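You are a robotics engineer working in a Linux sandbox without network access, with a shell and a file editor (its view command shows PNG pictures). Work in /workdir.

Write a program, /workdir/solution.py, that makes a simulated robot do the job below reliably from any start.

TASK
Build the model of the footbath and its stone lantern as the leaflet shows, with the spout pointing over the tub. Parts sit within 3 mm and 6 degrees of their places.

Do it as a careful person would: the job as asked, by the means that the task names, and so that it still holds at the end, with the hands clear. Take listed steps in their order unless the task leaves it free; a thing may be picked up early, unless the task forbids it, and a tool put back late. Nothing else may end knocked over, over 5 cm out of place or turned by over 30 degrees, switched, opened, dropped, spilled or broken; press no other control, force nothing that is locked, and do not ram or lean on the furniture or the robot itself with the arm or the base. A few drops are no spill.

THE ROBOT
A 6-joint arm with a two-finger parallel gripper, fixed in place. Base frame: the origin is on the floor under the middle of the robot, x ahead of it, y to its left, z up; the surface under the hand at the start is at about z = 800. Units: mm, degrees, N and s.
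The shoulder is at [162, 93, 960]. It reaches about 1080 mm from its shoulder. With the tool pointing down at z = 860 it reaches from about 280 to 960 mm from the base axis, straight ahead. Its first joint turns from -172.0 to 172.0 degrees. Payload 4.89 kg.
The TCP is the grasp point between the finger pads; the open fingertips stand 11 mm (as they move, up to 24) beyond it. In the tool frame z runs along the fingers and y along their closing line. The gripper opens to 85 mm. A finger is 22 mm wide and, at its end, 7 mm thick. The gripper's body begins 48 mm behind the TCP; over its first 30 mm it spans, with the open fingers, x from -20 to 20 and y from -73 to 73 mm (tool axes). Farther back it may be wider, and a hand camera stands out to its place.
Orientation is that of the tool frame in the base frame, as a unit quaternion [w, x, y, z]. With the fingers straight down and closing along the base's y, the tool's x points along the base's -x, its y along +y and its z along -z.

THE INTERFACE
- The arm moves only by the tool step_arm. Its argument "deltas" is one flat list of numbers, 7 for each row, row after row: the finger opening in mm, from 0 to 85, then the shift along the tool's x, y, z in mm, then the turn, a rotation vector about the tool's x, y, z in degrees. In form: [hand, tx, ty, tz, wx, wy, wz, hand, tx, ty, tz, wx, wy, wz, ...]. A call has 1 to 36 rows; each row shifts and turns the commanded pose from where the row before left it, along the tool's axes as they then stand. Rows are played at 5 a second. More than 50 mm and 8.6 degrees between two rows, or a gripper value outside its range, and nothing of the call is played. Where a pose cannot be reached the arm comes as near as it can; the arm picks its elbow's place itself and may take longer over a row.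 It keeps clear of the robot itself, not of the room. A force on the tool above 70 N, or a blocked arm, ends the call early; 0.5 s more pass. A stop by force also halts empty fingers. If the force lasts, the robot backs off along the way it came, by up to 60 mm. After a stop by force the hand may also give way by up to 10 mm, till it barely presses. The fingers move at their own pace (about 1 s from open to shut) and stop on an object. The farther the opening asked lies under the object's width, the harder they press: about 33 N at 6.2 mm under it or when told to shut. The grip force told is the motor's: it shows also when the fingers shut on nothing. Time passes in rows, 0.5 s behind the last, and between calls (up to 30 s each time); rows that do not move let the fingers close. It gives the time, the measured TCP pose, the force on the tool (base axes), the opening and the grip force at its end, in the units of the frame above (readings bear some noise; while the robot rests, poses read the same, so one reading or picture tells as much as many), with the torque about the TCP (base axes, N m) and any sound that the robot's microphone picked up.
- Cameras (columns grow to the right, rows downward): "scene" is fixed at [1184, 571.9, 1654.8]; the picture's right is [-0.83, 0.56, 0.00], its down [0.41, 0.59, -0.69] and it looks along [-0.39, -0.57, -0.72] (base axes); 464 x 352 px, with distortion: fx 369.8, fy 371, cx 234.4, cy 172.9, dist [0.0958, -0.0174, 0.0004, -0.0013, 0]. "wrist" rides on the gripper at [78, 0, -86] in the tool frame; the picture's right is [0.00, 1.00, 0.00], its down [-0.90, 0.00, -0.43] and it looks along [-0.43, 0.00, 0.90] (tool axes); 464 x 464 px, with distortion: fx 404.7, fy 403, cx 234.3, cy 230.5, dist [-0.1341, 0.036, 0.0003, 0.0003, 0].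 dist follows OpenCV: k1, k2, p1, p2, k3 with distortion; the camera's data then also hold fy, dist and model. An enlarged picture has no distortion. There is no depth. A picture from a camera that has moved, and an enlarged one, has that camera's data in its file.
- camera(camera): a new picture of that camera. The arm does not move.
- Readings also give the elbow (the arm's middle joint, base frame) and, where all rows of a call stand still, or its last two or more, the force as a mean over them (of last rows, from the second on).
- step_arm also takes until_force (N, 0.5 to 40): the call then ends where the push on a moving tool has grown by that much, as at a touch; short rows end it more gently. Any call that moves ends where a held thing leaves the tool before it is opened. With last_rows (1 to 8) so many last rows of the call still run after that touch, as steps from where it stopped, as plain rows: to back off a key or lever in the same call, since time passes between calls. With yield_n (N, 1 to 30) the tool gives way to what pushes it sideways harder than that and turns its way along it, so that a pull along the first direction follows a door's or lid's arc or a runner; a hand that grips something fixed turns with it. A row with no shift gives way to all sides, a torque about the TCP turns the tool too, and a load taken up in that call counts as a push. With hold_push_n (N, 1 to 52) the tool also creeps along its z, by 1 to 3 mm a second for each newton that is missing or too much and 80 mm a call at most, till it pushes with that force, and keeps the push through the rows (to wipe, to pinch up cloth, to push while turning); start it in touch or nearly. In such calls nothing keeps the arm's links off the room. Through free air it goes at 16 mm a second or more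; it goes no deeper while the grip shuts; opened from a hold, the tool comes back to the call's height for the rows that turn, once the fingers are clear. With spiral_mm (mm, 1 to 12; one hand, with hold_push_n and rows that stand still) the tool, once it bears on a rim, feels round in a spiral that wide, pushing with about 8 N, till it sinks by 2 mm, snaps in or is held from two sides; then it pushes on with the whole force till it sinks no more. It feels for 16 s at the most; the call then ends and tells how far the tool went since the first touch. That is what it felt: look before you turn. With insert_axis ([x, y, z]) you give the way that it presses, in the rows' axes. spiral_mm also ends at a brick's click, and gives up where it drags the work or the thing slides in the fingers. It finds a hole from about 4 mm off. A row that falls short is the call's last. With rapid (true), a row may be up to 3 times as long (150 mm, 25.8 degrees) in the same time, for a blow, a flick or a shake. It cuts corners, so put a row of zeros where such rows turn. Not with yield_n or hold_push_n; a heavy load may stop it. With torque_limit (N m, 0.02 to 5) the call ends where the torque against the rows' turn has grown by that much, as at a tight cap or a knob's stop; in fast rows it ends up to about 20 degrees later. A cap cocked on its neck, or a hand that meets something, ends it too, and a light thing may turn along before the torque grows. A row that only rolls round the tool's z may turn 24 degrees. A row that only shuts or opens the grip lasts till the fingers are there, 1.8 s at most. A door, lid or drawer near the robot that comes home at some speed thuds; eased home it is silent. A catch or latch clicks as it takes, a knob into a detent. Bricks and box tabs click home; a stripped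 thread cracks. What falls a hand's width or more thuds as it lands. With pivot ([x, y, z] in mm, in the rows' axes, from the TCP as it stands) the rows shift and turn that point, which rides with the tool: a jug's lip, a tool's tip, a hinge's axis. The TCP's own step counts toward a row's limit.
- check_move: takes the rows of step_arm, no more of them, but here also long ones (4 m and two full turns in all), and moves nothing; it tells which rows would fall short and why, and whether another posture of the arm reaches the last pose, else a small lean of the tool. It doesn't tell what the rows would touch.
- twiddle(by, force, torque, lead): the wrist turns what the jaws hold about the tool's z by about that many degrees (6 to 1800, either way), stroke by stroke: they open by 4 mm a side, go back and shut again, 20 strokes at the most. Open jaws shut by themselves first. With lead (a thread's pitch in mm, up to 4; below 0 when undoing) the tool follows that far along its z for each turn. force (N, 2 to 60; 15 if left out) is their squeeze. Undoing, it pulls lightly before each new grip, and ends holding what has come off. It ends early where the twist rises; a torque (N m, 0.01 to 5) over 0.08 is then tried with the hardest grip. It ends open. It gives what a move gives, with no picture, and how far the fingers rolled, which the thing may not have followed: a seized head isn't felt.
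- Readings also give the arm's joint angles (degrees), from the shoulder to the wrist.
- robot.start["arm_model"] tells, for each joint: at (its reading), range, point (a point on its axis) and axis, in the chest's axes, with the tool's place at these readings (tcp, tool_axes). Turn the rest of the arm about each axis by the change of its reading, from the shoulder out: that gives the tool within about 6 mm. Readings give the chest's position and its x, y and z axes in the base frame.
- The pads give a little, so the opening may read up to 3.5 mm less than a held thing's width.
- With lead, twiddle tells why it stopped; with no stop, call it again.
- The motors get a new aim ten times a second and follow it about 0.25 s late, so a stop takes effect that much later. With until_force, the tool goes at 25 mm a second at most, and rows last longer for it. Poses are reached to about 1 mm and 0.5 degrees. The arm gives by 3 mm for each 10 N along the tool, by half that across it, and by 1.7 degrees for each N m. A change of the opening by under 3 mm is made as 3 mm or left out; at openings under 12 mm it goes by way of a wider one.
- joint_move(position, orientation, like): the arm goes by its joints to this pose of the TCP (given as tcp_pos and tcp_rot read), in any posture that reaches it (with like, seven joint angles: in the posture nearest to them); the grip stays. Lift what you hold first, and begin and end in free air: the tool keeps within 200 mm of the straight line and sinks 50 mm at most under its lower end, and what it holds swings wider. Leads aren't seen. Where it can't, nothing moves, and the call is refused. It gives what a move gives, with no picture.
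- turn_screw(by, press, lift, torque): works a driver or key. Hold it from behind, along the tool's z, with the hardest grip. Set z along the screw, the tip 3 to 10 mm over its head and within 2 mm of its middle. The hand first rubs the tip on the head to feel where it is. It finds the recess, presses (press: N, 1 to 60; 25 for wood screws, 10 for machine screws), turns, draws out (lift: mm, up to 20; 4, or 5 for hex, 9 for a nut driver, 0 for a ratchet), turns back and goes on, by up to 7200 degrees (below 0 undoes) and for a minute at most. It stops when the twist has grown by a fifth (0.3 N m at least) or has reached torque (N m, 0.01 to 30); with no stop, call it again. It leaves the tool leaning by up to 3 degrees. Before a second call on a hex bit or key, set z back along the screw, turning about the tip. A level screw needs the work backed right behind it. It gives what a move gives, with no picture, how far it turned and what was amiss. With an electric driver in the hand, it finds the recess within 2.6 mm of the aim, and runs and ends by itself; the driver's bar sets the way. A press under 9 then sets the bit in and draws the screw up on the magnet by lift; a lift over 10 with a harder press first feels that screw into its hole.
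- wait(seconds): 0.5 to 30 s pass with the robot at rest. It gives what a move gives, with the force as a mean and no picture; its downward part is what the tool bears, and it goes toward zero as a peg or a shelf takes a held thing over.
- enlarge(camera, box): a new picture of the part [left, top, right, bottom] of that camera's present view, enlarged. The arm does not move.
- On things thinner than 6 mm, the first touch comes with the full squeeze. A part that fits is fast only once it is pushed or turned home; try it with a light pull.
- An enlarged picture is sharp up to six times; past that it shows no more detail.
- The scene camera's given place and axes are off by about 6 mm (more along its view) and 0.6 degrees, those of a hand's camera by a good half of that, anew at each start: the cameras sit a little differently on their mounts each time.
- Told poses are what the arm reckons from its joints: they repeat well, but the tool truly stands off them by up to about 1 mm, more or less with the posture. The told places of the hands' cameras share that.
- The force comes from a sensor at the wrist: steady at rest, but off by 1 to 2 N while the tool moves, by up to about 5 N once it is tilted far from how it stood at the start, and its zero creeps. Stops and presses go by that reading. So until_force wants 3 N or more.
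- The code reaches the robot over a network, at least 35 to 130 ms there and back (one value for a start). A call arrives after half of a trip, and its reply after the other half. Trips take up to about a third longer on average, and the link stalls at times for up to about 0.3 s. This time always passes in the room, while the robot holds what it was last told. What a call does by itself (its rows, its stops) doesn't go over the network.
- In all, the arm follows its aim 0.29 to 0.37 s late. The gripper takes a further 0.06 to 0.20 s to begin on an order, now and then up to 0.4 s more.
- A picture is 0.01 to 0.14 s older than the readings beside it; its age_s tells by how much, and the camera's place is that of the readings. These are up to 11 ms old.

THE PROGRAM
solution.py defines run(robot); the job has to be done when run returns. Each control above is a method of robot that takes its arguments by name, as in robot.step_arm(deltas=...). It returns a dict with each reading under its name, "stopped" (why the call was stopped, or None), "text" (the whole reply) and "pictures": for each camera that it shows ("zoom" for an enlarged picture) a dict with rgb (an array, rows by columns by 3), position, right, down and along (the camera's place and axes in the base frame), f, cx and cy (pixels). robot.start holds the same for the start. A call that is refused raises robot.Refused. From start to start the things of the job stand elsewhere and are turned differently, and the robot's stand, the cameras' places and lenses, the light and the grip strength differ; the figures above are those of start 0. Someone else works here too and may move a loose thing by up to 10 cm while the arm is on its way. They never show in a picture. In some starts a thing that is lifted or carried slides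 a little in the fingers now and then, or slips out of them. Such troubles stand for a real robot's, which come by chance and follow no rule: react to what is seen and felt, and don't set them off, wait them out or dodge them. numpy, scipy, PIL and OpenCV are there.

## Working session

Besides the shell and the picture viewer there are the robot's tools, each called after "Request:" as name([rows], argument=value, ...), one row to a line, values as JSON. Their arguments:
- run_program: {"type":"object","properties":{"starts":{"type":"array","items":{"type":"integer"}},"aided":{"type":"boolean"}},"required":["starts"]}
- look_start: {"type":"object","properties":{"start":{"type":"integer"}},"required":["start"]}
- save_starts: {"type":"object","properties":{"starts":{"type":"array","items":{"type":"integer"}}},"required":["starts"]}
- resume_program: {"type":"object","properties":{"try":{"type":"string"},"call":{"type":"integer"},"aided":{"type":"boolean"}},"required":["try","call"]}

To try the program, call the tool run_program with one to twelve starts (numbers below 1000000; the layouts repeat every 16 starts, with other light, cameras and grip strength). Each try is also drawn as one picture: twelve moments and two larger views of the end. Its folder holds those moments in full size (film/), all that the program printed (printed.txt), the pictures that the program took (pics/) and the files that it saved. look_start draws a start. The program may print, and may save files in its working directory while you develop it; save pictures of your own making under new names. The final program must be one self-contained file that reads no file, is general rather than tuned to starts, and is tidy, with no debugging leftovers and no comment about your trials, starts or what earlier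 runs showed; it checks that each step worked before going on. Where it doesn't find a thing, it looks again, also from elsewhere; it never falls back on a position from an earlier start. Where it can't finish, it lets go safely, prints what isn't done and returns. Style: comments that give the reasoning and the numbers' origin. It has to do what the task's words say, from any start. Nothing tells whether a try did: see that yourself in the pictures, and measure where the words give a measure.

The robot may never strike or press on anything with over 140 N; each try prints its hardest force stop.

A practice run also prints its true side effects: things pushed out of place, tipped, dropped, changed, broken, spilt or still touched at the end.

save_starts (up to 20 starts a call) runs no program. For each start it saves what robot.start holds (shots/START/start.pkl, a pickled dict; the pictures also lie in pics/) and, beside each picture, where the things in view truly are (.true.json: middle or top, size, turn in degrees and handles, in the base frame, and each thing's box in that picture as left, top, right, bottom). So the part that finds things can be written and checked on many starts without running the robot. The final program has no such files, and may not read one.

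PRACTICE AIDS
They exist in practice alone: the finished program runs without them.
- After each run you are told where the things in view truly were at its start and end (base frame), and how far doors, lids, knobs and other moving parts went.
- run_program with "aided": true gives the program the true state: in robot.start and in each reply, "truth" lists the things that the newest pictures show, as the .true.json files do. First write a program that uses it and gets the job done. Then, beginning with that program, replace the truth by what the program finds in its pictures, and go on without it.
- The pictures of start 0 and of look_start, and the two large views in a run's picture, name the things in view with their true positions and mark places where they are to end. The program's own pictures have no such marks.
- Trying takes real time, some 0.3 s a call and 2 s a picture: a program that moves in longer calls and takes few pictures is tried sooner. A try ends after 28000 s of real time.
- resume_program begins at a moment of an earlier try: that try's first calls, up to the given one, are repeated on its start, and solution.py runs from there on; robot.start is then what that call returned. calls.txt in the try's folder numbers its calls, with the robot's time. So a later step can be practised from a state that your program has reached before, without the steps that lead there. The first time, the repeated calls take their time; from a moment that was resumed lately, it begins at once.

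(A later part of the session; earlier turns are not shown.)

View /workdir/view/a.png

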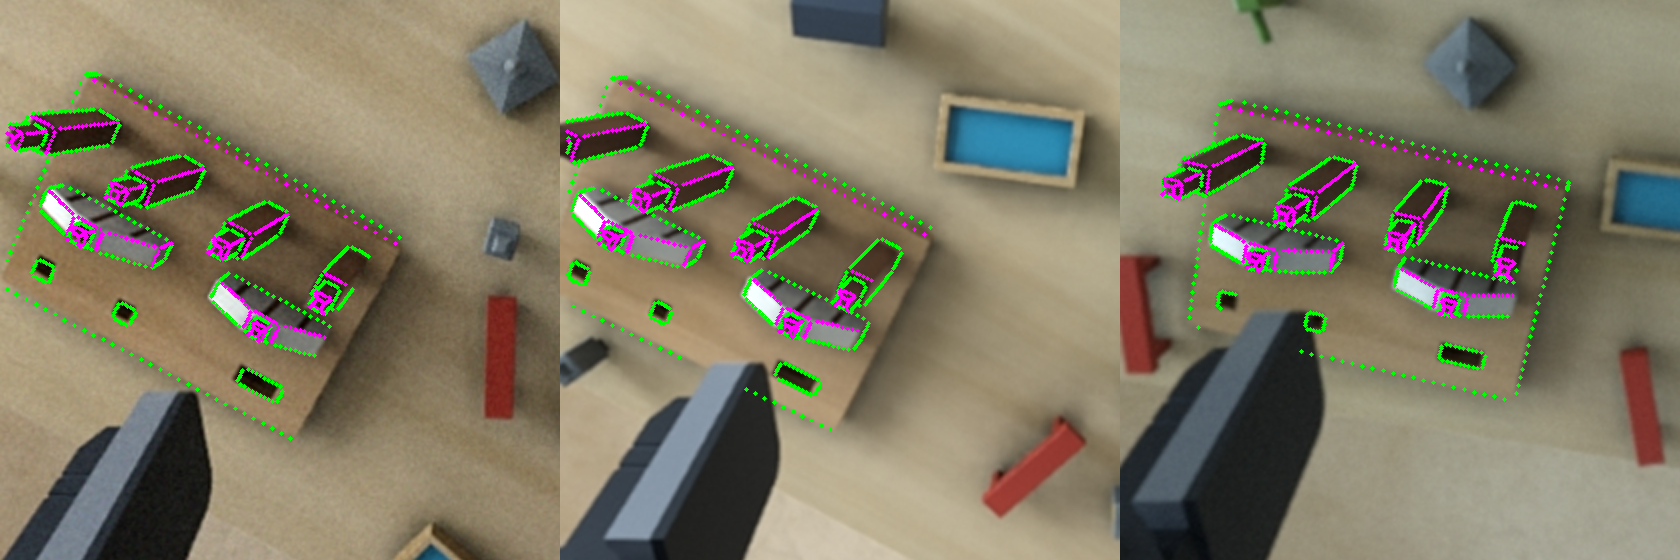

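```bash
cd /workdir && ls && wc -l src/*.py dev/*.py && cat src/a_head.py src/b_shape.py
```

```text
bases.pkl
build.py
dev
ed.py
explore_lib.py
fix.pkl
he18.pkl
layouts.pkl
m1.py
m2.py
m3.py
measure.py
mklayouts.py
mont.py
pics
runs
shots
show.py
solution.py
src
start0
t1.py
t10.py
t2.py
t3.py
t4.py
t5.py
t6.py
t7.py
t8.py
t9.py
view
   70 src/a_head.py
  302 src/b_shape.py
  210 src/c_arm.py
  219 src/d_view.py
  173 src/e_fit.py
  102 src/f_grip.py
  204 src/g_shop.py
  117 src/h_build.py
   53 dev/log.py
   22 dev/probe.py
   17 dev/survey0.py
    6 dev/survey1.py
   12 dev/touch.py
   10 dev/try1.py
   28 dev/util.py
 1545 total
"""Builds the footbath model and its stone lantern in the leaflet's order."""
import itertools
from collections import Counter
from functools import cached_property, lru_cache

import cv2
import numpy as np
from scipy import ndimage
from scipy.spatial import ConvexHull, cKDTree
from scipy.spatial.distance import cdist
from scipy.spatial.transform import Rotation

# ------------------------------------------------------------------ poses
# A pose is a 4 x 4 matrix. Lengths are in mm, angles in degrees.

X, Y, Z = np.eye(3)


def unit(v):
    v = np.asarray(v, float)
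    return v / np.maximum(np.linalg.norm(v, axis=-1, keepdims=True), 1e-9)


def shift(x=0.0, y=0.0, z=0.0):
    pose = np.eye(4)
    pose[:3, 3] = x, y, z
    return pose


def turn(x=0.0, y=0.0, z=0.0):
    """The turn by this rotation vector."""
    pose = np.eye(4)
    pose[:3, :3] = cv2.Rodrigues(np.radians([x, y, z]))[0]
    return pose


def inverse(pose):
    out = np.eye(4)
    out[:3, :3] = pose[:3, :3].T
    out[:3, 3] = -pose[:3, 3] @ pose[:3, :3]
    return out


def carry(pose, points):
    return np.asarray(points, float) @ pose[:3, :3].T + pose[:3, 3]


def rotvec(pose):
    return Rotation.from_matrix(pose[:3, :3]).as_rotvec(degrees=True)


def heading(v):
    return float(np.degrees(np.arctan2(v[1], v[0])))


def angle(a, b):
    return float(np.degrees(np.arccos(np.clip(unit(a) @ unit(b), -1, 1))))


def norm(v):
    return float(np.linalg.norm(v))


def lengths(vectors):
    return np.linalg.norm(vectors, axis=-1)


def nudge(step):
    """Six numbers (shift, then turn) as a pose."""
    return shift(*step[:3]) @ turn(*step[3:])


# ----------------------------------------------------------------- shapes

# The paints as ranges of log(red / green), log(blue / green) and log(brightness), each less
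# the table's in the same picture, which cancels the camera's colour cast and exposure.
PAINTS = {
    "red": ((0.45, -0.2, -1.5), (1.3, 0.3, 0.1)),
    "brown": ((0.10, -0.15, -1.8), (0.36, 0.2, -0.55)),
    "slate": ((-0.34, 0.22, -1.5), (-0.12, 0.48, -0.42)),
    "stone": ((-0.26, 0.12, -1.3), (-0.06, 0.34, 0.0)),
    "white": ((-0.24, 0.13, -0.7), (-0.06, 0.34, 0.9)),
    "water": ((-1.8, 0.2, -1.0), (-0.5, 0.7, 0.2)),
    "green": ((-0.8, -0.9, -1.3), (-0.16, -0.05, 0.1)),
    "yellow": ((-0.05, -1.0, -1.0), (0.25, -0.3, 0.4)),
}


def rect(z, length, width, x=0.0, y=0.0):
    return [(x + a * length / 2, y + b * width / 2, z)
            for a, b in ((-1, -1), (1, -1), (1, 1), (-1, 1))]


def circle(centre, u, v, count=12):
    a = np.linspace(0, 2 * np.pi, count, endpoint=False)[:, None]
    return centre + np.cos(a) * np.asarray(u) + np.sin(a) * np.asarray(v)


class Solid:
    """A convex body skinned over rings of corners. Its edges are rounded by
    `bevel`; on a `smooth` one they show only as its outline."""

    def __init__(self, paint, rings, bevel=0.0, smooth=False):
        rings = np.array(rings, float)
        levels, n = rings.shape[:2]
        self.paint, self.rings, self.bevel, self.smooth, self.marks = paint, rings, bevel, smooth, []
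        self.corners = rings.reshape(-1, 3)
        loops = [list(range(n)), list(range((levels - 1) * n, levels * n))]
        loops += [[k * n + i, k * n + (i + 1) % n, (k + 1) * n + (i + 1) % n, (k + 1) * n + i]
                  for k in range(levels - 1) for i in range(n)]
        self.faces, sides = [], {}
        for loop in loops:
            face = self.corners[loop]
            normal = unit(np.cross(face, np.roll(face, -1, 0)).sum(0))
            normal *= np.sign(normal @ (face[0] - self.corners.mean(0)))
            self.faces.append((face, normal))
            for pair in zip(loop, loop[1:] + loop[:1]):
                sides.setdefault(tuple(sorted(pair)), []).append(normal)
        self.edges = [(self.corners[i], self.corners[j], *two) for (i, j), two in sides.items()]
        self.normals = np.array([normal for _, normal in self.faces])
        self.offsets = np.array([normal @ face[0] for face, normal in self.faces])

    def outside(self, points):
        """About how far the points lie outside (below 0: inside)."""
        return (points @ self.normals.T - self.offsets).max(1)

    def hides(self, points, eye, grow):
        """Whether the solid, grown by so much, cuts each point's line of sight."""
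        depth = points @ self.normals.T - self.offsets - grow
        slope = (eye - points) @ self.normals.T
        slope[np.abs(slope) < 1e-9] = 1e-9
        cut = -depth / slope
        enter = np.where(slope < 0, cut, 0).max(1, initial=0)
        return enter < np.where(slope > 0, cut, 1).min(1, initial=1)


def block(paint, *levels, x=0.0, y=0.0, bevel=0.0):
    """An upright solid through rectangles, each given as (z, length, width)."""
    return Solid(paint, [rect(*level, x, y) for level in levels], bevel)


def prism(paint, outline, length, bevel=0.0):
    """An outline of (y, z) corners drawn out along x."""
    return Solid(paint, [[(x, y, z) for y, z in outline] for x in (-length / 2, length / 2)], bevel)


def spread(corners, spacing):
    """Points all over a convex face, its edges included."""
    corners = np.asarray(corners, float)
    u = unit(corners[1] - corners[0])
    v = np.cross(unit(np.cross(u, corners[2] - corners[1])), u)
    flat = (corners - corners[0]) @ np.stack([u, v], 1)
    axes = [np.arange(lo + spacing / 2, hi, spacing) for lo, hi in zip(flat.min(0), flat.max(0))]
    grid = np.stack(np.meshgrid(*axes), -1).reshape(-1, 2)
    for a, b in zip(flat, np.roll(flat, -1, 0)):
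        grid = grid[(grid - a) @ [a[1] - b[1], b[0] - a[0]] > 0]
    rim = [np.linspace(a, b, int(norm(b - a) / spacing) + 1, endpoint=False)
           for a, b in zip(corners, np.roll(corners, -1, 0))]
    return np.vstack(rim + [corners[0] + grid @ np.stack([u, v])])


class Shape:
    """A kind of thing, upright, with its origin under its middle.

    marks: (paint, corners, normal) of holes and painted patches.
    turns: into how many like positions a full turn about z brings it.
    flats: pairs of faces for the pads, as (axis across them, low corner, high corner).
    """

    def __init__(self, name, solids, marks=(), turns=1, flats=(), reversible=False):
        self.name, self.solids, self.turns, self.flats = name, solids, turns, flats
        self.marks = [(paint, np.array(corners, float), n) for paint, corners, n in marks]
        for solid in solids:
            solid.marks = [mark for mark in self.marks if solid.outside(mark[1]).max() < 0.5]
        self.paints = {solid.paint for solid in solids} | {mark[0] for mark in marks}
        self.corners = np.vstack([solid.corners for solid in solids])
        self.middle = middle_of(self.corners)
        self.painted = np.vstack([solid.corners for solid in solids if solid.paint in PAINTS]
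                                 + [corners for paint, corners, _ in self.marks if paint in PAINTS] or [self.corners])
        self.paint_middle, self.paint_length = middle_of(self.painted), np.ptp(self.painted, axis=0).max()
        self.radius = np.linalg.norm(self.corners - self.middle, axis=1).max()
        self.height = self.corners[:, 2].max()
        self.likes = [turn(z=360 * k / turns) for k in range(turns)]
        if reversible:
            self.likes += [like @ shift(z=self.height) @ turn(x=180) for like in self.likes]
        faces = [face for solid in solids for face, _ in solid.faces]
        self.skin = np.vstack([spread(face, max(3, self.radius / 30)) for face in faces])
        self.rough = thin_out(self.skin, max(8, self.radius / 14))
        self._sample_edges()

    def _sample_edges(self):
        edges = [(*edge, solid.bevel, solid.smooth) for solid in self.solids
                 for edge in solid.edges if edge[2] @ edge[3] < 0.999]
        edges += [(a, b, n, n, 0.0, False) for _, corners, n in self.marks
                  for a, b in zip(corners, np.roll(corners, -1, 0))]
        # Short edges are sampled more densely: they alone fix a beam along its length.
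        samples = [(a + (b - a) * t, unit(b - a), *rest) for a, b, *rest in edges
                   for t in np.linspace(0, 1, int(norm(b - a) ** 0.65) + 3)[1:-1]]
        self.edge_points = [np.array(column) for column in zip(*samples)]

    def outside(self, points):
        return np.min([solid.outside(points) for solid in self.solids], 0)

    @cached_property
    def balance(self):
        """About where the centre of mass is."""
        return np.average([solid.corners.mean(0) for solid in self.solids], 0,
                          [ConvexHull(solid.corners).volume for solid in self.solids])

    @cached_property
    def rests(self):
        """The ways in which it can lie on the table, upright first: on each face
        of its hull that has the centre of mass above it."""
        hull = ConvexHull(self.corners).equations
        rests = [shift(z=TABLE)]
        for plane in hull:
            up = -plane[:3]
            under = self.balance + up * (plane[:3] @ self.balance + plane[3])
            known = any(angle(up, like[:3, :3] @ rest[2, :3]) < 2 for rest in rests for like in self.likes)
            if not known and (hull[:, :3] @ under + hull[:, 3]).max() < 0.01:
                axis = unit(np.cross(up, Z)) if up[2] > -0.999 else X
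                rests.append(shift(z=TABLE - plane[3]) @ turn(*axis * angle(up, Z)))
        return rests


def middle_of(points):
    return (points.min(0) + points.max(0)) / 2


def thin_out(points, cell):
    return points[np.unique(np.round(points / cell), axis=0, return_index=True)[1]]


def hole(z, length, width, x=0.0, y=0.0, normal=Z):
    return "hole", rect(z, length, width, x, y), normal


def patches(paint, y, x_range, z_range, turns):
    """A patch on the side at y, repeated round the z axis."""
    (x0, x1), (z0, z1) = x_range, z_range
    corners = [(x0, y, z0), (x1, y, z0), (x1, y, z1), (x0, y, z1)]
    ways = [turn(z=360 * k / turns) for k in range(turns)]
    return [(paint, carry(way, corners), way[:3, 1]) for way in ways]


def foot(paint, length, width, top=10.0, x=0.0):
    """A chamfered tenon that points down."""
    return block(paint, (0, length - 3.5, width - 3.5), (2.5, length, width), (top, length, width), x=x)


def peg(paint, bottom, top, tip, chamfer):
    """A chamfered tenon that points up."""
    return block(paint, (bottom, 8, 8), (top - chamfer, 8, 8), (top, tip, tip))


def beam(name, paint, length, mortises):
    marks = [hole(z, size, 8.6, x, normal=normal) for x, size in mortises
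             for z, normal in ((0, -Z), (11, Z))]
    flats = [(axis, (-length / 2, -8, 0), (length / 2, 8, 11)) for axis in (1, 2)]
    return Shape(name, [block(paint, (0, length, 16), (11, length, 16))], marks, 2, flats, True)


# The kit's sizes, measured by fitting these shapes to enlarged pictures from several sides.
TABLE = 800.0
DECK = 18.0     # the base's upper face over the table
BASE = Shape(
    "base", [block("plate", (2, 230, 144), (DECK, 230, 144), x=22)],
    [hole(DECK, 9.4, 9.4, x, y) for x, y in ((-58, -42), (-58, 42), (58, -42), (58, 42), (-50, 0), (112, -44))]
    + [hole(DECK, 6.5, 16.5, x, y) for x in (-26, 26) for y in (-34, 34)]
    + [("plate", rect(DECK, 76.7, 40.9), Z),
       ("green", circle((110.3, 26, DECK + 0.2), 19.8 * X, 33.7 * Y, 24), Z)])
TUB = Shape(
    "tub", [block("wood", (0, 72.5, 36.5), (2.5, 76, 40), (17, 76, 40))],
    [("water", rect(17, 67, 31), Z)], 2,
    [(1, (-38, -20, 2.5), (38, 20, 17)), (0, (-38, -20, 2.5), (38, 20, 17))])
SPOUT = Shape(
    "spout",
    [foot("green", 9, 9), block("green", (10, 14, 14), (40, 14, 14), bevel=2.5),
     Solid("green", [circle(centre, (0.72, 0, 2.91), 3 * Y) for centre in ((6, 0, 33.4), (26.1, 0, 28.4))],
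           smooth=True)],
    flats=[(1, (-6, -7, 11), (6, 7, 39))])
BENCH = Shape(
    "bench",
    [foot("red", 6, 15.8, 17, x) for x in (-26, 26)] + [block("red", (17, 70, 15.8), (25, 70, 15.8), bevel=0.7)],
    turns=2, flats=[(axis, (-35, -8, 17), (35, 8, 25)) for axis in (1, 0)])
POST = Shape(
    "post",
    [foot("brown", 9, 9), block("brown", (10, 14, 14), (72, 14, 14), bevel=0.6), peg("brown", 72, 93.5, 4, 3)],
    turns=4, flats=[(axis, (-7, -7, 10), (7, 7, 72)) for axis in (0, 1)])
SHORT_BEAM = beam("short beam", "red", 114, ((-42, 8.6), (0, 24.4), (42, 8.6)))
LONG_BEAM = beam("long beam", "brown", 160, ((-58, 8.6), (58, 8.6)))
GABLE = Shape(
    "gable",
    [foot("brown", 24, 8), block("white", (10, 65, 12), (26.4, 65, 12), (41, 16, 12)), peg("brown", 41, 51, 4, 3)],
    [mark for x, top in ((-19, 32), (0, 41), (19, 32)) for mark in patches("brown", 6.2, (x - 2, x + 2), (10, top), 2)],
    2, [(1, (-16, -6, 10), (16, 6, 39))])
ROOF = Shape(
    "roof",
    [prism("slate", [(12 * s, 33), (66 * s, 0), (66 * s, 5), (12 * s, 36.5)], 168) for s in (-1, 1)]
    + [block("slate", (33, 172, 24), (52.5, 172, 24))],
    [hole(52.5, 24.6, 10.5)], 2, [(1, (-86, -12, 40), (86, 12, 52.5))])
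VENT = Shape(
    "steam vent",
    [foot("brown", 24, 10), block("white", (10, 36, 22), (23, 36, 22)),
     prism("slate", [(-16, 23), (16, 23), (16, 31), (0, 38), (-16, 31)], 46, 0.7)],
    turns=2, flats=[(1, (-23, -16, 23), (23, 16, 31)), (0, (-23, -14, 23), (23, 14, 34))])
PILLAR = Shape(
    "stone pillar",
    [foot("stone", 9, 9), block("stone", (10, 16, 16), (38, 16, 16), bevel=1.6), peg("stone", 38, 45.5, 4.6, 2.4)],
    turns=4, flats=[(axis, (-8, -8, 11), (8, 8, 37)) for axis in (0, 1)])
LIGHT_BOX = Shape(
    "light box", [block("stone", (0, 24, 24), (20, 24, 24), bevel=1.0), peg("stone", 20, 27, 4.6, 2.4)],
    patches("yellow", 12.2, (-5.5, 5.5), (6, 16), 4) + [hole(0, 8.6, 8.6, normal=-Z)],
    4, [(axis, (-12, -12, 0), (12, 12, 20)) for axis in (0, 1)])
HAT = Shape(
    "stone hat",
    [block("stone", (0, 36, 36), (9, 36, 36), (18, 7, 7), bevel=0.6),
     Solid("stone", [circle(z * Z, r * X, r * Y) for z, r in ((17.5, 3.6), (20, 4.7), (22.4, 4.1), (27, 0.5))],
           smooth=True)],
    [hole(0, 8.6, 8.6, normal=-Z)], 4, [(axis, (-18, -18, 0), (18, 18, 9)) for axis in (0, 1)])
RACK = Shape(
    "rack", [block("wood", (0, 190, 130), (18, 190, 130))],
    [hole(18, length, 10.5, x, -45) for x, length in ((-75, 10.5), (-25, 10.5), (60, 25.2))])
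# The leaflet is an A3 sheet on a board that leans back by 30 degrees, with a foot behind it.
LEAFLET = Shape(
    "leaflet", [prism("white", [(0, 0), (4, 0), (153, 262), (149, 264)], 422),
                block("white", (0, 422, 188), (2, 422, 188), y=98)])

RACKED = ([(POST, shift(x, 45, 8)) for x in (-75, -25, 25, 75)]
          + [(GABLE, shift(x, 0, 8)) for x in (-50, 50)])
# The posts shade the rack to their own colour, so the full rack is found by its edges alone.
FULL_RACK = Shape(
    "rack", RACK.solids + [Solid("wood", carry(pose, solid.rings), solid.bevel)
                           for shape, pose in RACKED for solid in shape.solids], RACK.marks)

# The leaflet's steps 2 to 13: the part, its place on the base, and how deep its joint is.
# The tub goes in before the spout, whose pipe (its x axis) then points over it.
STEPS = (
    [(TUB, shift(0, 0, DECK - 6), 6), (SPOUT, shift(-50, 0, DECK - 10), 10)]
    + [(BENCH, shift(0, y, DECK - 8), 8) for y in (34, -34)]
    + [(POST, shift(x, y, DECK - 10), 10) for y in (42, -42) for x in (58, -58)]
    + [(SHORT_BEAM, shift(x, 0, DECK + 62) @ turn(z=90), 21.5) for x in (-58, 58)]
    + [(LONG_BEAM, shift(0, y, DECK + 73), 10.5) for y in (42, -42)]
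    + [(GABLE, shift(x, 0, DECK + 63) @ turn(z=90), 10) for x in (58, -58)]
    + [(LONG_BEAM, shift(0, 0, DECK + 104), 10), (ROOF, shift(0, 0, DECK + 76), 10),
       (VENT, shift(0, 0, DECK + 118.5), 10), (PILLAR, shift(112, -44, DECK - 10), 10),
       (LIGHT_BOX, shift(112, -44, DECK + 28), 7.5), (HAT, shift(112, -44, DECK + 48), 7)])
KIT = [shape for shape, _, _ in STEPS]


class Body:
    """A thing in the room. `seat` is its place on the base once it is built in."""

    def __init__(self, shape, pose):
        self.shape, self.pose, self.seat = shape, pose, None

    @property
    def middle(self):
        return carry(self.pose, self.shape.middle)

    @property
    def corners(self):
        return carry(self.pose, self.shape.corners)

    def overhangs(self, points, margin=0.0):
        """Which points lie within its outline as seen from above."""
        sides = ConvexHull(self.corners[:, :2]).equations
        return (points[:, :2] @ sides[:, :2].T + sides[:, 2]).max(1) < margin


def without(bodies, *left_out):
    return [body for body in bodies if body not in left_out]
```

```bash
cd /workdir && cat src/c_arm.py src/d_view.py
```

```text
# ---------------------------------------------------------------- the arm

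# Lengths as robot.start["arm_model"] tells them.
SHOULDER = np.array([60.0, 0.0, 960.0])     # on the first joint's axis
UPPER_ARM, FOREARM, WRIST_ASIDE, WRIST_LINK, WRIST_TO_TCP = 425.0, 392.0, 134.0, 100.0, 242.1
DOWN = turn(y=180)


class Trouble(Exception):
    """A step did not work out; the message says how."""


class Dropped(Trouble):
    """The held part has left the fingers."""


def posture(tool):
    """The last joint's angle and the links as (end, end, radius), elbow up;
    None where that is out of reach or near a joint's end or a singular posture."""
    along = tool[:3, 2]
    wrist = tool[:3, 3] - WRIST_TO_TCP * along
    out = wrist - SHOULDER
    if np.hypot(*out[:2]) < 300:
        return None
    first = np.arctan2(out[1], out[0]) - np.arcsin(WRIST_ASIDE / np.hypot(*out[:2]))
    ahead = np.array([np.cos(first), np.sin(first), 0])
    aside = np.array([-ahead[1], ahead[0], 0])
    link = unit((along @ ahead) * Z - along[2] * ahead)
    knuckle = wrist - WRIST_LINK * link
    r, h = (knuckle - SHOULDER) @ ahead, knuckle[2] - SHOULDER[2]
    bend = (r * r + h * h - UPPER_ARM ** 2 - FOREARM ** 2) / (2 * UPPER_ARM * FOREARM)
    if not -0.85 < bend < 0.975 or abs(along @ aside) > 0.93:     # elbow within 13 to 148 degrees
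        return None
    second = np.arctan2(r, h) - np.arctan2(FOREARM * np.sqrt(1 - bend ** 2), UPPER_ARM + FOREARM * bend)
    elbow = SHOULDER + UPPER_ARM * (np.sin(second) * ahead + np.cos(second) * Z)
    roll = np.degrees(np.arctan2(link @ tool[:3, 1], -link @ tool[:3, 0]))
    forearm_end = knuckle - 127 * aside
    return roll, [(SHOULDER + 138 * aside, elbow + 138 * aside, 62), (elbow, elbow + 160 * aside, 68),
                  (elbow, forearm_end, 64), (forearm_end - 20 * aside, knuckle, 62), (knuckle, wrist, 55),
                  (wrist, tool[:3, 3] - 110 * along, 48)]


def fingertip(opening):
    """How far the tips stand beyond the TCP: they swing on 57 mm links, from 11 to 24 mm."""
    return min(24.0, np.sqrt(57.15 ** 2 - (opening / 2 - 5) ** 2) - 32.1)


def hand_boxes(opening):
    """The half of the hand at y > 0 as boxes (low corner, high corner), from the stated
    sizes and from pictures: pad, finger, two links, body, barrel, camera with its stalk."""
    y, tip = opening / 2, fingertip(opening)
    return np.array([[(-11, y, tip - 38), (11, y + 7.5, tip)],
                     [(-8, y + 7, tip - 38), (8, y + 15, tip - 4)],
                     [(-20, y + 2, -48), (20, y + 24, tip - 34)],
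                     [(-20, y + 2, -48), (20, min(73, y + 42), tip - 46)],
                     [(-20, 0, -80), (20, 73, -48)],
                     [(-38, 0, -145), (38, 40, -74)],
                     [(38, 0, -122), (104, 20, -76)]])


def hand_gap(points, opening):
    """The least distance from the hand of points given in the tool's frame."""
    points = np.column_stack([points[:, 0], np.abs(points[:, 1]), points[:, 2]])
    points = points[((points > (-65, -1, -170)) & (points < (130, 100, 50))).all(1)]
    gap = 25.0
    for low, high in hand_boxes(opening) if len(points) else ():
        beyond = np.maximum(np.maximum(low - points, points - high), 0)
        gap = min(gap, np.sqrt(np.einsum("ij,ij->i", beyond, beyond).min()))
    return gap


def hand_height(tool, opening):
    """The height of the hand's lowest corner over the table."""
    up = np.array([tool[2, 0], -abs(tool[2, 1]), tool[2, 2]])
    return tool[2, 3] + (hand_boxes(opening) * up).min(1).sum(1).min() - TABLE


def between(start, end, stride=45.0):
    """Poses from after start to end, a row apart. The hand rolls the way that
    keeps the last joint within its range."""
    ends = posture(start), posture(end)
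    lean = unit(np.cross(start[:3, 2], end[:3, 2])) * angle(start[:3, 2], end[:3, 2])
    twist = heading((inverse(turn(*lean) @ start) @ end)[:3, 0])
    if all(ends):
        twist += 360 * round((ends[1][0] - ends[0][0] - twist) / 360)
    way = end[:3, 3] - start[:3, 3]
    count = int(max(norm(way) / stride, np.hypot(norm(lean), twist) / 8.0)) + 1
    poses = []
    for t in np.arange(1, count + 1) / count:
        pose = turn(*lean * t) @ start @ turn(z=twist * t)
        pose[:3, 3] = start[:3, 3] + way * t
        poses.append(pose)
    return poses


class Room:
    """What the arm has to keep clear of, as points on the things' faces."""

    def __init__(self, bodies):
        none = [np.zeros((0, 3))]
        self.skin = np.vstack(none + [carry(body.pose, body.shape.skin) for body in bodies])
        self.rough = np.vstack(none + [carry(body.pose, body.shape.rough) for body in bodies])
        self.tall = self.rough[self.rough[:, 2] > TABLE + 60]
        self.tree = cKDTree(self.rough)

    def reaches(self, tool, margin=6.0, roll_limit=168.0):
        """Whether the arm can take this pose with its links clear."""
        found = posture(tool)
        if not found or abs(found[0]) > roll_limit:
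            return False
        for a, b, radius in found[1]:
            offsets = self.tall - a
            offsets -= np.clip(offsets @ (b - a) / ((b - a) @ (b - a)), 0, 1)[:, None] * (b - a)
            nearest = np.sqrt(np.einsum("ij,ij->i", offsets, offsets).min(initial=1e9))
            if min(nearest, a[2] - TABLE, b[2] - TABLE) < radius + margin:
                return False
        return True

    def gap(self, tool, opening):
        """The hand's distance from the things, up to 25 mm."""
        return hand_gap(carry(inverse(tool), self.skin), opening)

    def free(self, tool, opening, load, margin):
        """Whether arm, hand and load (points in the tool's frame) pass here."""
        if hand_height(tool, opening) < margin or not self.reaches(tool, max(4.0, 0.7 * margin), 173.0):
            return False
        if hand_gap(carry(inverse(tool), self.rough), opening) < margin:
            return False
        if load is None:
            return True
        load = carry(tool, load)
        return (load[:, 2].min() > TABLE + margin
                and self.tree.query(load, distance_upper_bound=margin)[0].min() >= margin)

    def route(self, start, end, opening, load=None):
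        """A clear way as a list of poses, or None. It keeps 20 mm off everything,
        less only near its two ends."""
        def clear(pose):
            travelled = min(norm(pose[:3, 3] - other[:3, 3]) for other in (start, end))
            return travelled < 1 or self.free(pose, opening, load, min(20.0, 1 + travelled / 4))

        for stations in self._detours(start, end):
            legs = list(zip([start] + stations, stations + [end]))
            if all(map(clear, stations)) and all(clear(pose) for leg in legs for pose in between(*leg, 18.0)):
                return [pose for leg in legs for pose in between(*leg)]
        return None

    @staticmethod
    def _detours(start, end):
        def raised(pose, z, inward):
            toward = unit((SHOULDER - pose[:3, 3]) * (1, 1, 0))
            rise = max(0.0, z - pose[2, 3])
            return [shift(*(rise * (Z + inward * toward))) @ pose] if rise > 1 else []

        if norm(start[:2, 3] - end[:2, 3]) < 40:
            yield []
        # From 130 mm up, hand and load pass over any loose part, wherever it has got to.
        heights = TABLE + np.array([130, 170, 210, 250, 300, 350, 400])
        for z, inward in itertools.product(heights, (0.0, 0.4, 1.0)):
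            yield raised(start, z, inward) + raised(end, z, inward)
        direct = between(start, end, 10.0)
        for z, share, radius in itertools.product(heights[1:], (0.5, 0.0, 0.99), (700, 780, 600)):
            via = direct[int(share * len(direct))].copy()
            toward = unit((direct[len(direct) // 2][:3, 3] - SHOULDER) * (1, 1, 0))
            via[:3, 3] = *(SHOULDER + radius * toward)[:2], z
            for lift, inward in ((z, 0.0), (z, 0.5), (heights[0], 0.4)):
                yield raised(start, lift, inward) + [via] + raised(end, lift, inward)


class Arm:
    """Turns poses into rows and keeps the last readings."""

    def __init__(self, robot):
        self.robot = robot
        self.asked = 85.0       # the opening that the rows ask for
        self._read(robot.start)

    def _read(self, reply):
        w, x, y, z = reply["tcp_rot"]
        self.tool = shift(*reply["tcp_pos"])
        self.tool[:3, :3] = Rotation.from_quat([x, y, z, w]).as_matrix()
        self.opening, self.roll = reply["opening"], reply["joint angles"][-1]
        self.force = np.array(reply.get("mean force", reply["ft_force"]))

    def play(self, poses, still=2, **options):
        """Goes through the poses, then stands for some rows so that the arm stops
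        ringing. Returns why it was stopped, or None."""
        poses = list(poses) or [self.tool]
        poses += poses[-1:] * still
        for first in range(0, len(poses), 36):
            batch = poses[first:first + 36]
            steps = [inverse(a) @ b for a, b in zip([self.tool] + batch, batch)]
            rows = [float(n) for step in steps for n in (self.asked, *step[:3, 3], *rotvec(step))]
            reply = self.robot.step_arm(deltas=rows, **options)
            self._read(reply)
            if reply["stopped"]:
                return reply["stopped"]
        return None

    def line(self, goal, stride=45.0, still=2, **options):
        return self.play(between(self.tool, goal, stride), still, **options)

    def fingers(self, opening):
        self.asked = float(np.clip(opening, 0, 85))
        self.play([], still=2)

    def rest(self):
        self._read(self.robot.wait(seconds=0.5))


# --------------------------------------------------------------- pictures

def camera_pose(picture):
    pose = shift(*picture["position"])
    left, _, right = np.linalg.svd(np.stack([picture[k] for k in ("right", "down", "along")], 1))
    pose[:3, :3] = left @ right
    return pose


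def finger_solids(opening):
    return [block("hand", (low[2], *(high - low)[:2]), (high[2], *(high - low)[:2]), y=side * (low[1] + high[1]) / 2)
            for low, high in hand_boxes(opening)[:4] for side in (-1, 1)]


class Sight:
    """What the wrist camera sees, or would see, with the tool at some pose."""

    def __init__(self, tool, pose, f, centre, size, fingers):
        self.tool, self.pose, self.f, self.fingers = tool, pose, f, fingers
        self.centre, self.size = np.array(centre), np.array(size)

    @property
    def eye(self):
        return self.pose[:3, 3]

    def project(self, points):
        local = (points - self.eye) @ self.pose[:3, :3]
        return local[..., :2] / np.maximum(local[..., 2:], 5.0) * self.f + self.centre

    def ground(self, pixels, z):
        """Where the pixels' lines of sight meet the level z."""
        flat = (np.asarray(pixels, float) - self.centre) / self.f
        rays = flat @ self.pose[:3, :2].T + self.pose[:3, 2]
        return self.eye + rays * ((z - self.eye[2]) / np.minimum(rays[..., 2:], -0.05))

    def scale(self, point):
        """Pixels to the mm at that point."""
        return self.f / np.maximum((point - self.eye) @ self.pose[:3, 2], 5.0)

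    def within(self, pixels, border=3):
        return ((pixels >= border) & (pixels < self.size - 1 - border)).all(-1)

    def hidden(self, points, others):
        """Which points lie behind the fingers or other bodies."""
        hidden = np.zeros(len(points), bool)
        if not len(points):
            return hidden
        middle = points.mean(0)
        width, sight = np.linalg.norm(points - middle, axis=1).max(), unit(self.eye - middle)
        groups = [(body.shape.solids, body.pose, -0.5) for body in others
                  if norm(np.cross(body.middle - middle, sight)) < width + body.shape.radius]
        for solids, pose, grow in groups + [(self.fingers, self.tool, 0.4)]:
            local, eye = carry(inverse(pose), points), carry(inverse(pose), self.eye)
            for solid in solids:
                hidden |= solid.hides(local, eye, grow)
        return hidden

    def shows(self, points, others, border=3):
        return self.within(self.project(points), border) & ~self.hidden(points, others)

    def outline(self, body, others=()):
        """Points on the body's visible edges, the edges' directions, and which of them
        are sure to show (outlines and marks, unlike creases within one colour)."""
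        points, along, n1, n2, bevel, smooth = body.shape.edge_points
        eye = carry(inverse(body.pose), self.eye)
        sight = unit(eye - points)
        front, back = np.sort([(sight * n).sum(1) for n in (n1, n2)], 0)[::-1]
        rim = back < 0
        # A rounded edge shows where the line of sight grazes it.
        graze = unit(np.cross(along, sight))
        graze *= np.sign((graze * (n1 + n2)).sum(1, keepdims=True))
        fold = (n1 * n2).sum(1, keepdims=True)
        seen = points + bevel[:, None] * (np.where(rim[:, None], graze, unit(n1 + n2)) - (n1 + n2) / (1 + fold))
        seen = carry(body.pose, seen)
        keep = np.flatnonzero((front > 0.05) & (rim | ~smooth & (back > 0.1)) & self.within(self.project(seen)))
        for solid in body.shape.solids:
            keep = keep[~solid.hides(points[keep], eye, -0.05)]
        keep = keep[~self.hidden(seen[keep], others)]
        return seen[keep], along[keep] @ body.pose[:3, :3].T, (rim | (fold[:, 0] > 0.999))[keep]

    def cover(self, bodies, fingers=False):
        """The mask of the pixels that these bodies take up."""
        mask = np.zeros(self.size[::-1], np.uint8)
        groups = [(body.shape.solids, body.pose) for body in bodies]
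        for solids, pose in groups + [(self.fingers, self.tool)] * fingers:
            for solid in solids:
                pixels = self.project(carry(pose, solid.corners)).round().astype(np.int32)
                cv2.fillConvexPoly(mask, cv2.convexHull(pixels), 1)
        return mask > 0

    def painted(self, body):
        """The mask of the pixels where the body shows one of the PAINTS."""
        mask = np.zeros(self.size[::-1], np.uint8)
        eye = carry(inverse(body.pose), self.eye)
        for solid in sorted(body.shape.solids, key=lambda solid: -norm(solid.corners.mean(0) - eye)):
            for paint, corners, normal in [(solid.paint, *face) for face in solid.faces] + solid.marks:
                if normal @ (eye - corners[0]) > 0:
                    pixels = self.project(carry(body.pose, corners)).round().astype(np.int32)
                    cv2.fillConvexPoly(mask, pixels, int(paint in PAINTS))
        return mask > 0

    def sample(self, image, points):
        u, v = np.moveaxis(np.clip(self.project(points).round().astype(int), 0, self.size - 1), -1, 0)
        return image[v, u]


class View(Sight):
    """A picture of the wrist camera, without distortion. `mount` is the camera's told
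    pose on the tool, `correction` how it truly sits there."""

    def __init__(self, picture, mount, correction, opening, tint):
        self.told, self.rgb, self.tint = camera_pose(picture), picture["rgb"], tint
        centre = np.array([picture["cx"], picture["cy"]]) - 0.5     # told from the pixels' corners
        super().__init__(self.told @ inverse(mount), self.told @ correction, float(picture["f"]),
                         centre, self.rgb.shape[1::-1], finger_solids(opening))
        if "dist" in picture:
            lens, ideal = (np.array([[self.f, 0, centre[0]], [0, fy, centre[1]], [0, 0, 1]])
                           for fy in (picture["fy"], self.f))
            maps = cv2.initUndistortRectifyMap(lens, np.array(picture["dist"], float), None, ideal,
                                               self.rgb.shape[1::-1], cv2.CV_32FC1)
            self.rgb = cv2.remap(self.rgb, *maps, cv2.INTER_CUBIC, borderMode=cv2.BORDER_REPLICATE)
        self.smooth = cv2.GaussianBlur(self.rgb.astype(np.float32), (0, 0), 0.9)
        self._paints = {}

    @cached_property
    def tones(self):
        logs = np.log(self.smooth + 6)      # 6 grey levels keep the grain out of dark places
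        return np.dstack([logs[..., 0] - logs[..., 1], logs[..., 2] - logs[..., 1], logs.mean(2)])

    @cached_property
    def table_tone(self):
        """The middle of the tones that lie near the table's known tint."""
        tones, tone = self.tones[::4, ::4].reshape(-1, 3), np.array([*self.tint, 4.9])
        for reach in (0.12, 0.08):
            near = (np.linalg.norm(tones[:, :2] - tone[:2], axis=1) < reach) & (tones[:, 2] > 4.0)
            if near.mean() > 0.02:
                tone = np.median(tones[near], 0)
        return tone.astype(np.float32)

    def paint(self, names):
        """How well each pixel fits one of these paints, from 0 to 1."""
        names = frozenset(names).intersection(PAINTS)
        if names not in self._paints:
            tones, best = self.tones - self.table_tone, np.zeros(self.size[::-1], np.float32)
            for low, high in np.float32([PAINTS[name] for name in names]):
                beyond = np.maximum(np.maximum(low - tones, tones - high), 0) / np.float32([0.05, 0.06, 0.18])
                best = np.maximum(best, np.exp(-np.einsum("ijk,ijk->ij", beyond, beyond)))
            self._paints[names] = best
        return self._paints[names]

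    def edges_across(self, points, along, reach):
        """Looks for edges up to `reach` mm to either side of each point. Returns the
        directions looked in, and the offsets (mm) and strengths (0 to 1) of the three best."""
        pixels = self.project(points)
        tangent = unit(self.project(points + 0.1 * along) - pixels)
        normal = tangent[:, ::-1] * (1, -1)
        across = unit(np.cross(along, self.eye - points))
        gain = ((self.project(points + 0.1 * across) - pixels) * normal).sum(1) / 0.1
        half = int(max(2.0, reach * np.median(np.abs(gain)))) + 2
        steps = np.arange(-half, half + 0.1, 0.5)
        grid = pixels[:, None] + steps[:, None] * normal[:, None]
        profile = np.mean([cv2.remap(self.smooth, (grid + k * tangent[:, None]).astype(np.float32), None,
                                     cv2.INTER_CUBIC, borderMode=cv2.BORDER_REPLICATE) for k in (-2, 0, 2)], 0)
        slope = np.linalg.norm(profile[:, 2:] - profile[:, :-2], axis=2)
        before, here, after = slope[:, :-2], slope[:, 1:-1], slope[:, 2:]
        # Grain gives slopes of about 1 grey level a pixel, soft shadows 2 % of the brightness.
        faint = 1.5 + 0.03 * profile[:, 2:-2].mean(2)
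        strength = ((here >= before) & (here > after)) * here ** 2 / (here ** 2 + faint ** 2)
        offsets = steps[2:-2] + 0.25 * (before - after) / np.minimum(before - 2 * here + after, -1e-6)
        best = np.argsort(-strength, 1)[:, :3]
        return (across, np.take_along_axis(offsets, best, 1) / gain[:, None],
                np.take_along_axis(strength, best, 1))

    @cached_property
    def edge_distances(self):
        """For each of 8 edge directions, how many pixels away the nearest such edge is."""
        level = 1.5 + 0.03 * self.smooth.mean(2, keepdims=True)
        dx, dy = (cv2.Sobel(self.smooth, cv2.CV_32F, k, 1 - k) * (12.5 / level) for k in (1, 0))
        edges = cv2.Canny(dx.astype(np.int16), dy.astype(np.int16), 45, 90, L2gradient=True) > 0
        twice = np.arctan2(-2 * (dx * dy).sum(2), (dy * dy - dx * dx).sum(2))
        return np.array([
            cv2.distanceTransform((~(edges & (np.cos(twice - k * np.pi / 4) > 0.72))).astype(np.uint8),
                                  cv2.DIST_L2, 3) for k in range(8)]).clip(0, 99)


class Eyes:
    """Takes the wrist camera's pictures."""

    def __init__(self, robot, arm):
        self.robot, self.arm = robot, arm
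        self.lens = robot.start["pictures"]["wrist"]
        self.mount = inverse(arm.tool) @ camera_pose(self.lens)
        self.correction = np.eye(4)
        self.tint = np.zeros(2)     # the table's log(red / green) and log(blue / green)

    def _view(self, picture):
        return View(picture, self.mount, self.correction, self.arm.opening, self.tint)

    def sight(self, tool, opening):
        return Sight(tool, tool @ self.mount @ self.correction, self.lens["f"], (self.lens["cx"], self.lens["cy"]),
                     self.lens["rgb"].shape[1::-1], finger_solids(opening))

    def wide(self):
        return self._view(self.robot.camera(camera="wrist")["pictures"]["wrist"])

    def close(self, points, margin):
        """A picture enlarged round these points, with about so many mm to spare."""
        sight = self.sight(self.arm.tool, self.arm.opening)
        flat = np.clip((sight.project(points) - sight.centre) / sight.f, -0.7, 0.7)
        pixels = flat * (1 + self.lens["dist"][0] * (flat ** 2).sum(1, keepdims=True)) * sight.f + sight.centre
        low, high = np.clip([pixels.min(0), pixels.max(0)], 0, sight.size)
        side = max((high - low).max() + 2 * margin * np.median(sight.scale(points)), sight.size[0] / 6)
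        if side > 0.85 * sight.size[0]:
            return self.wide()
        corner = np.clip((low + high - side) / 2, 0, sight.size - side)
        box = [int(n) for n in (*corner, *(corner.astype(int) + side))]
        return self._view(self.robot.enlarge(camera="wrist", box=box)["pictures"]["zoom"])
```

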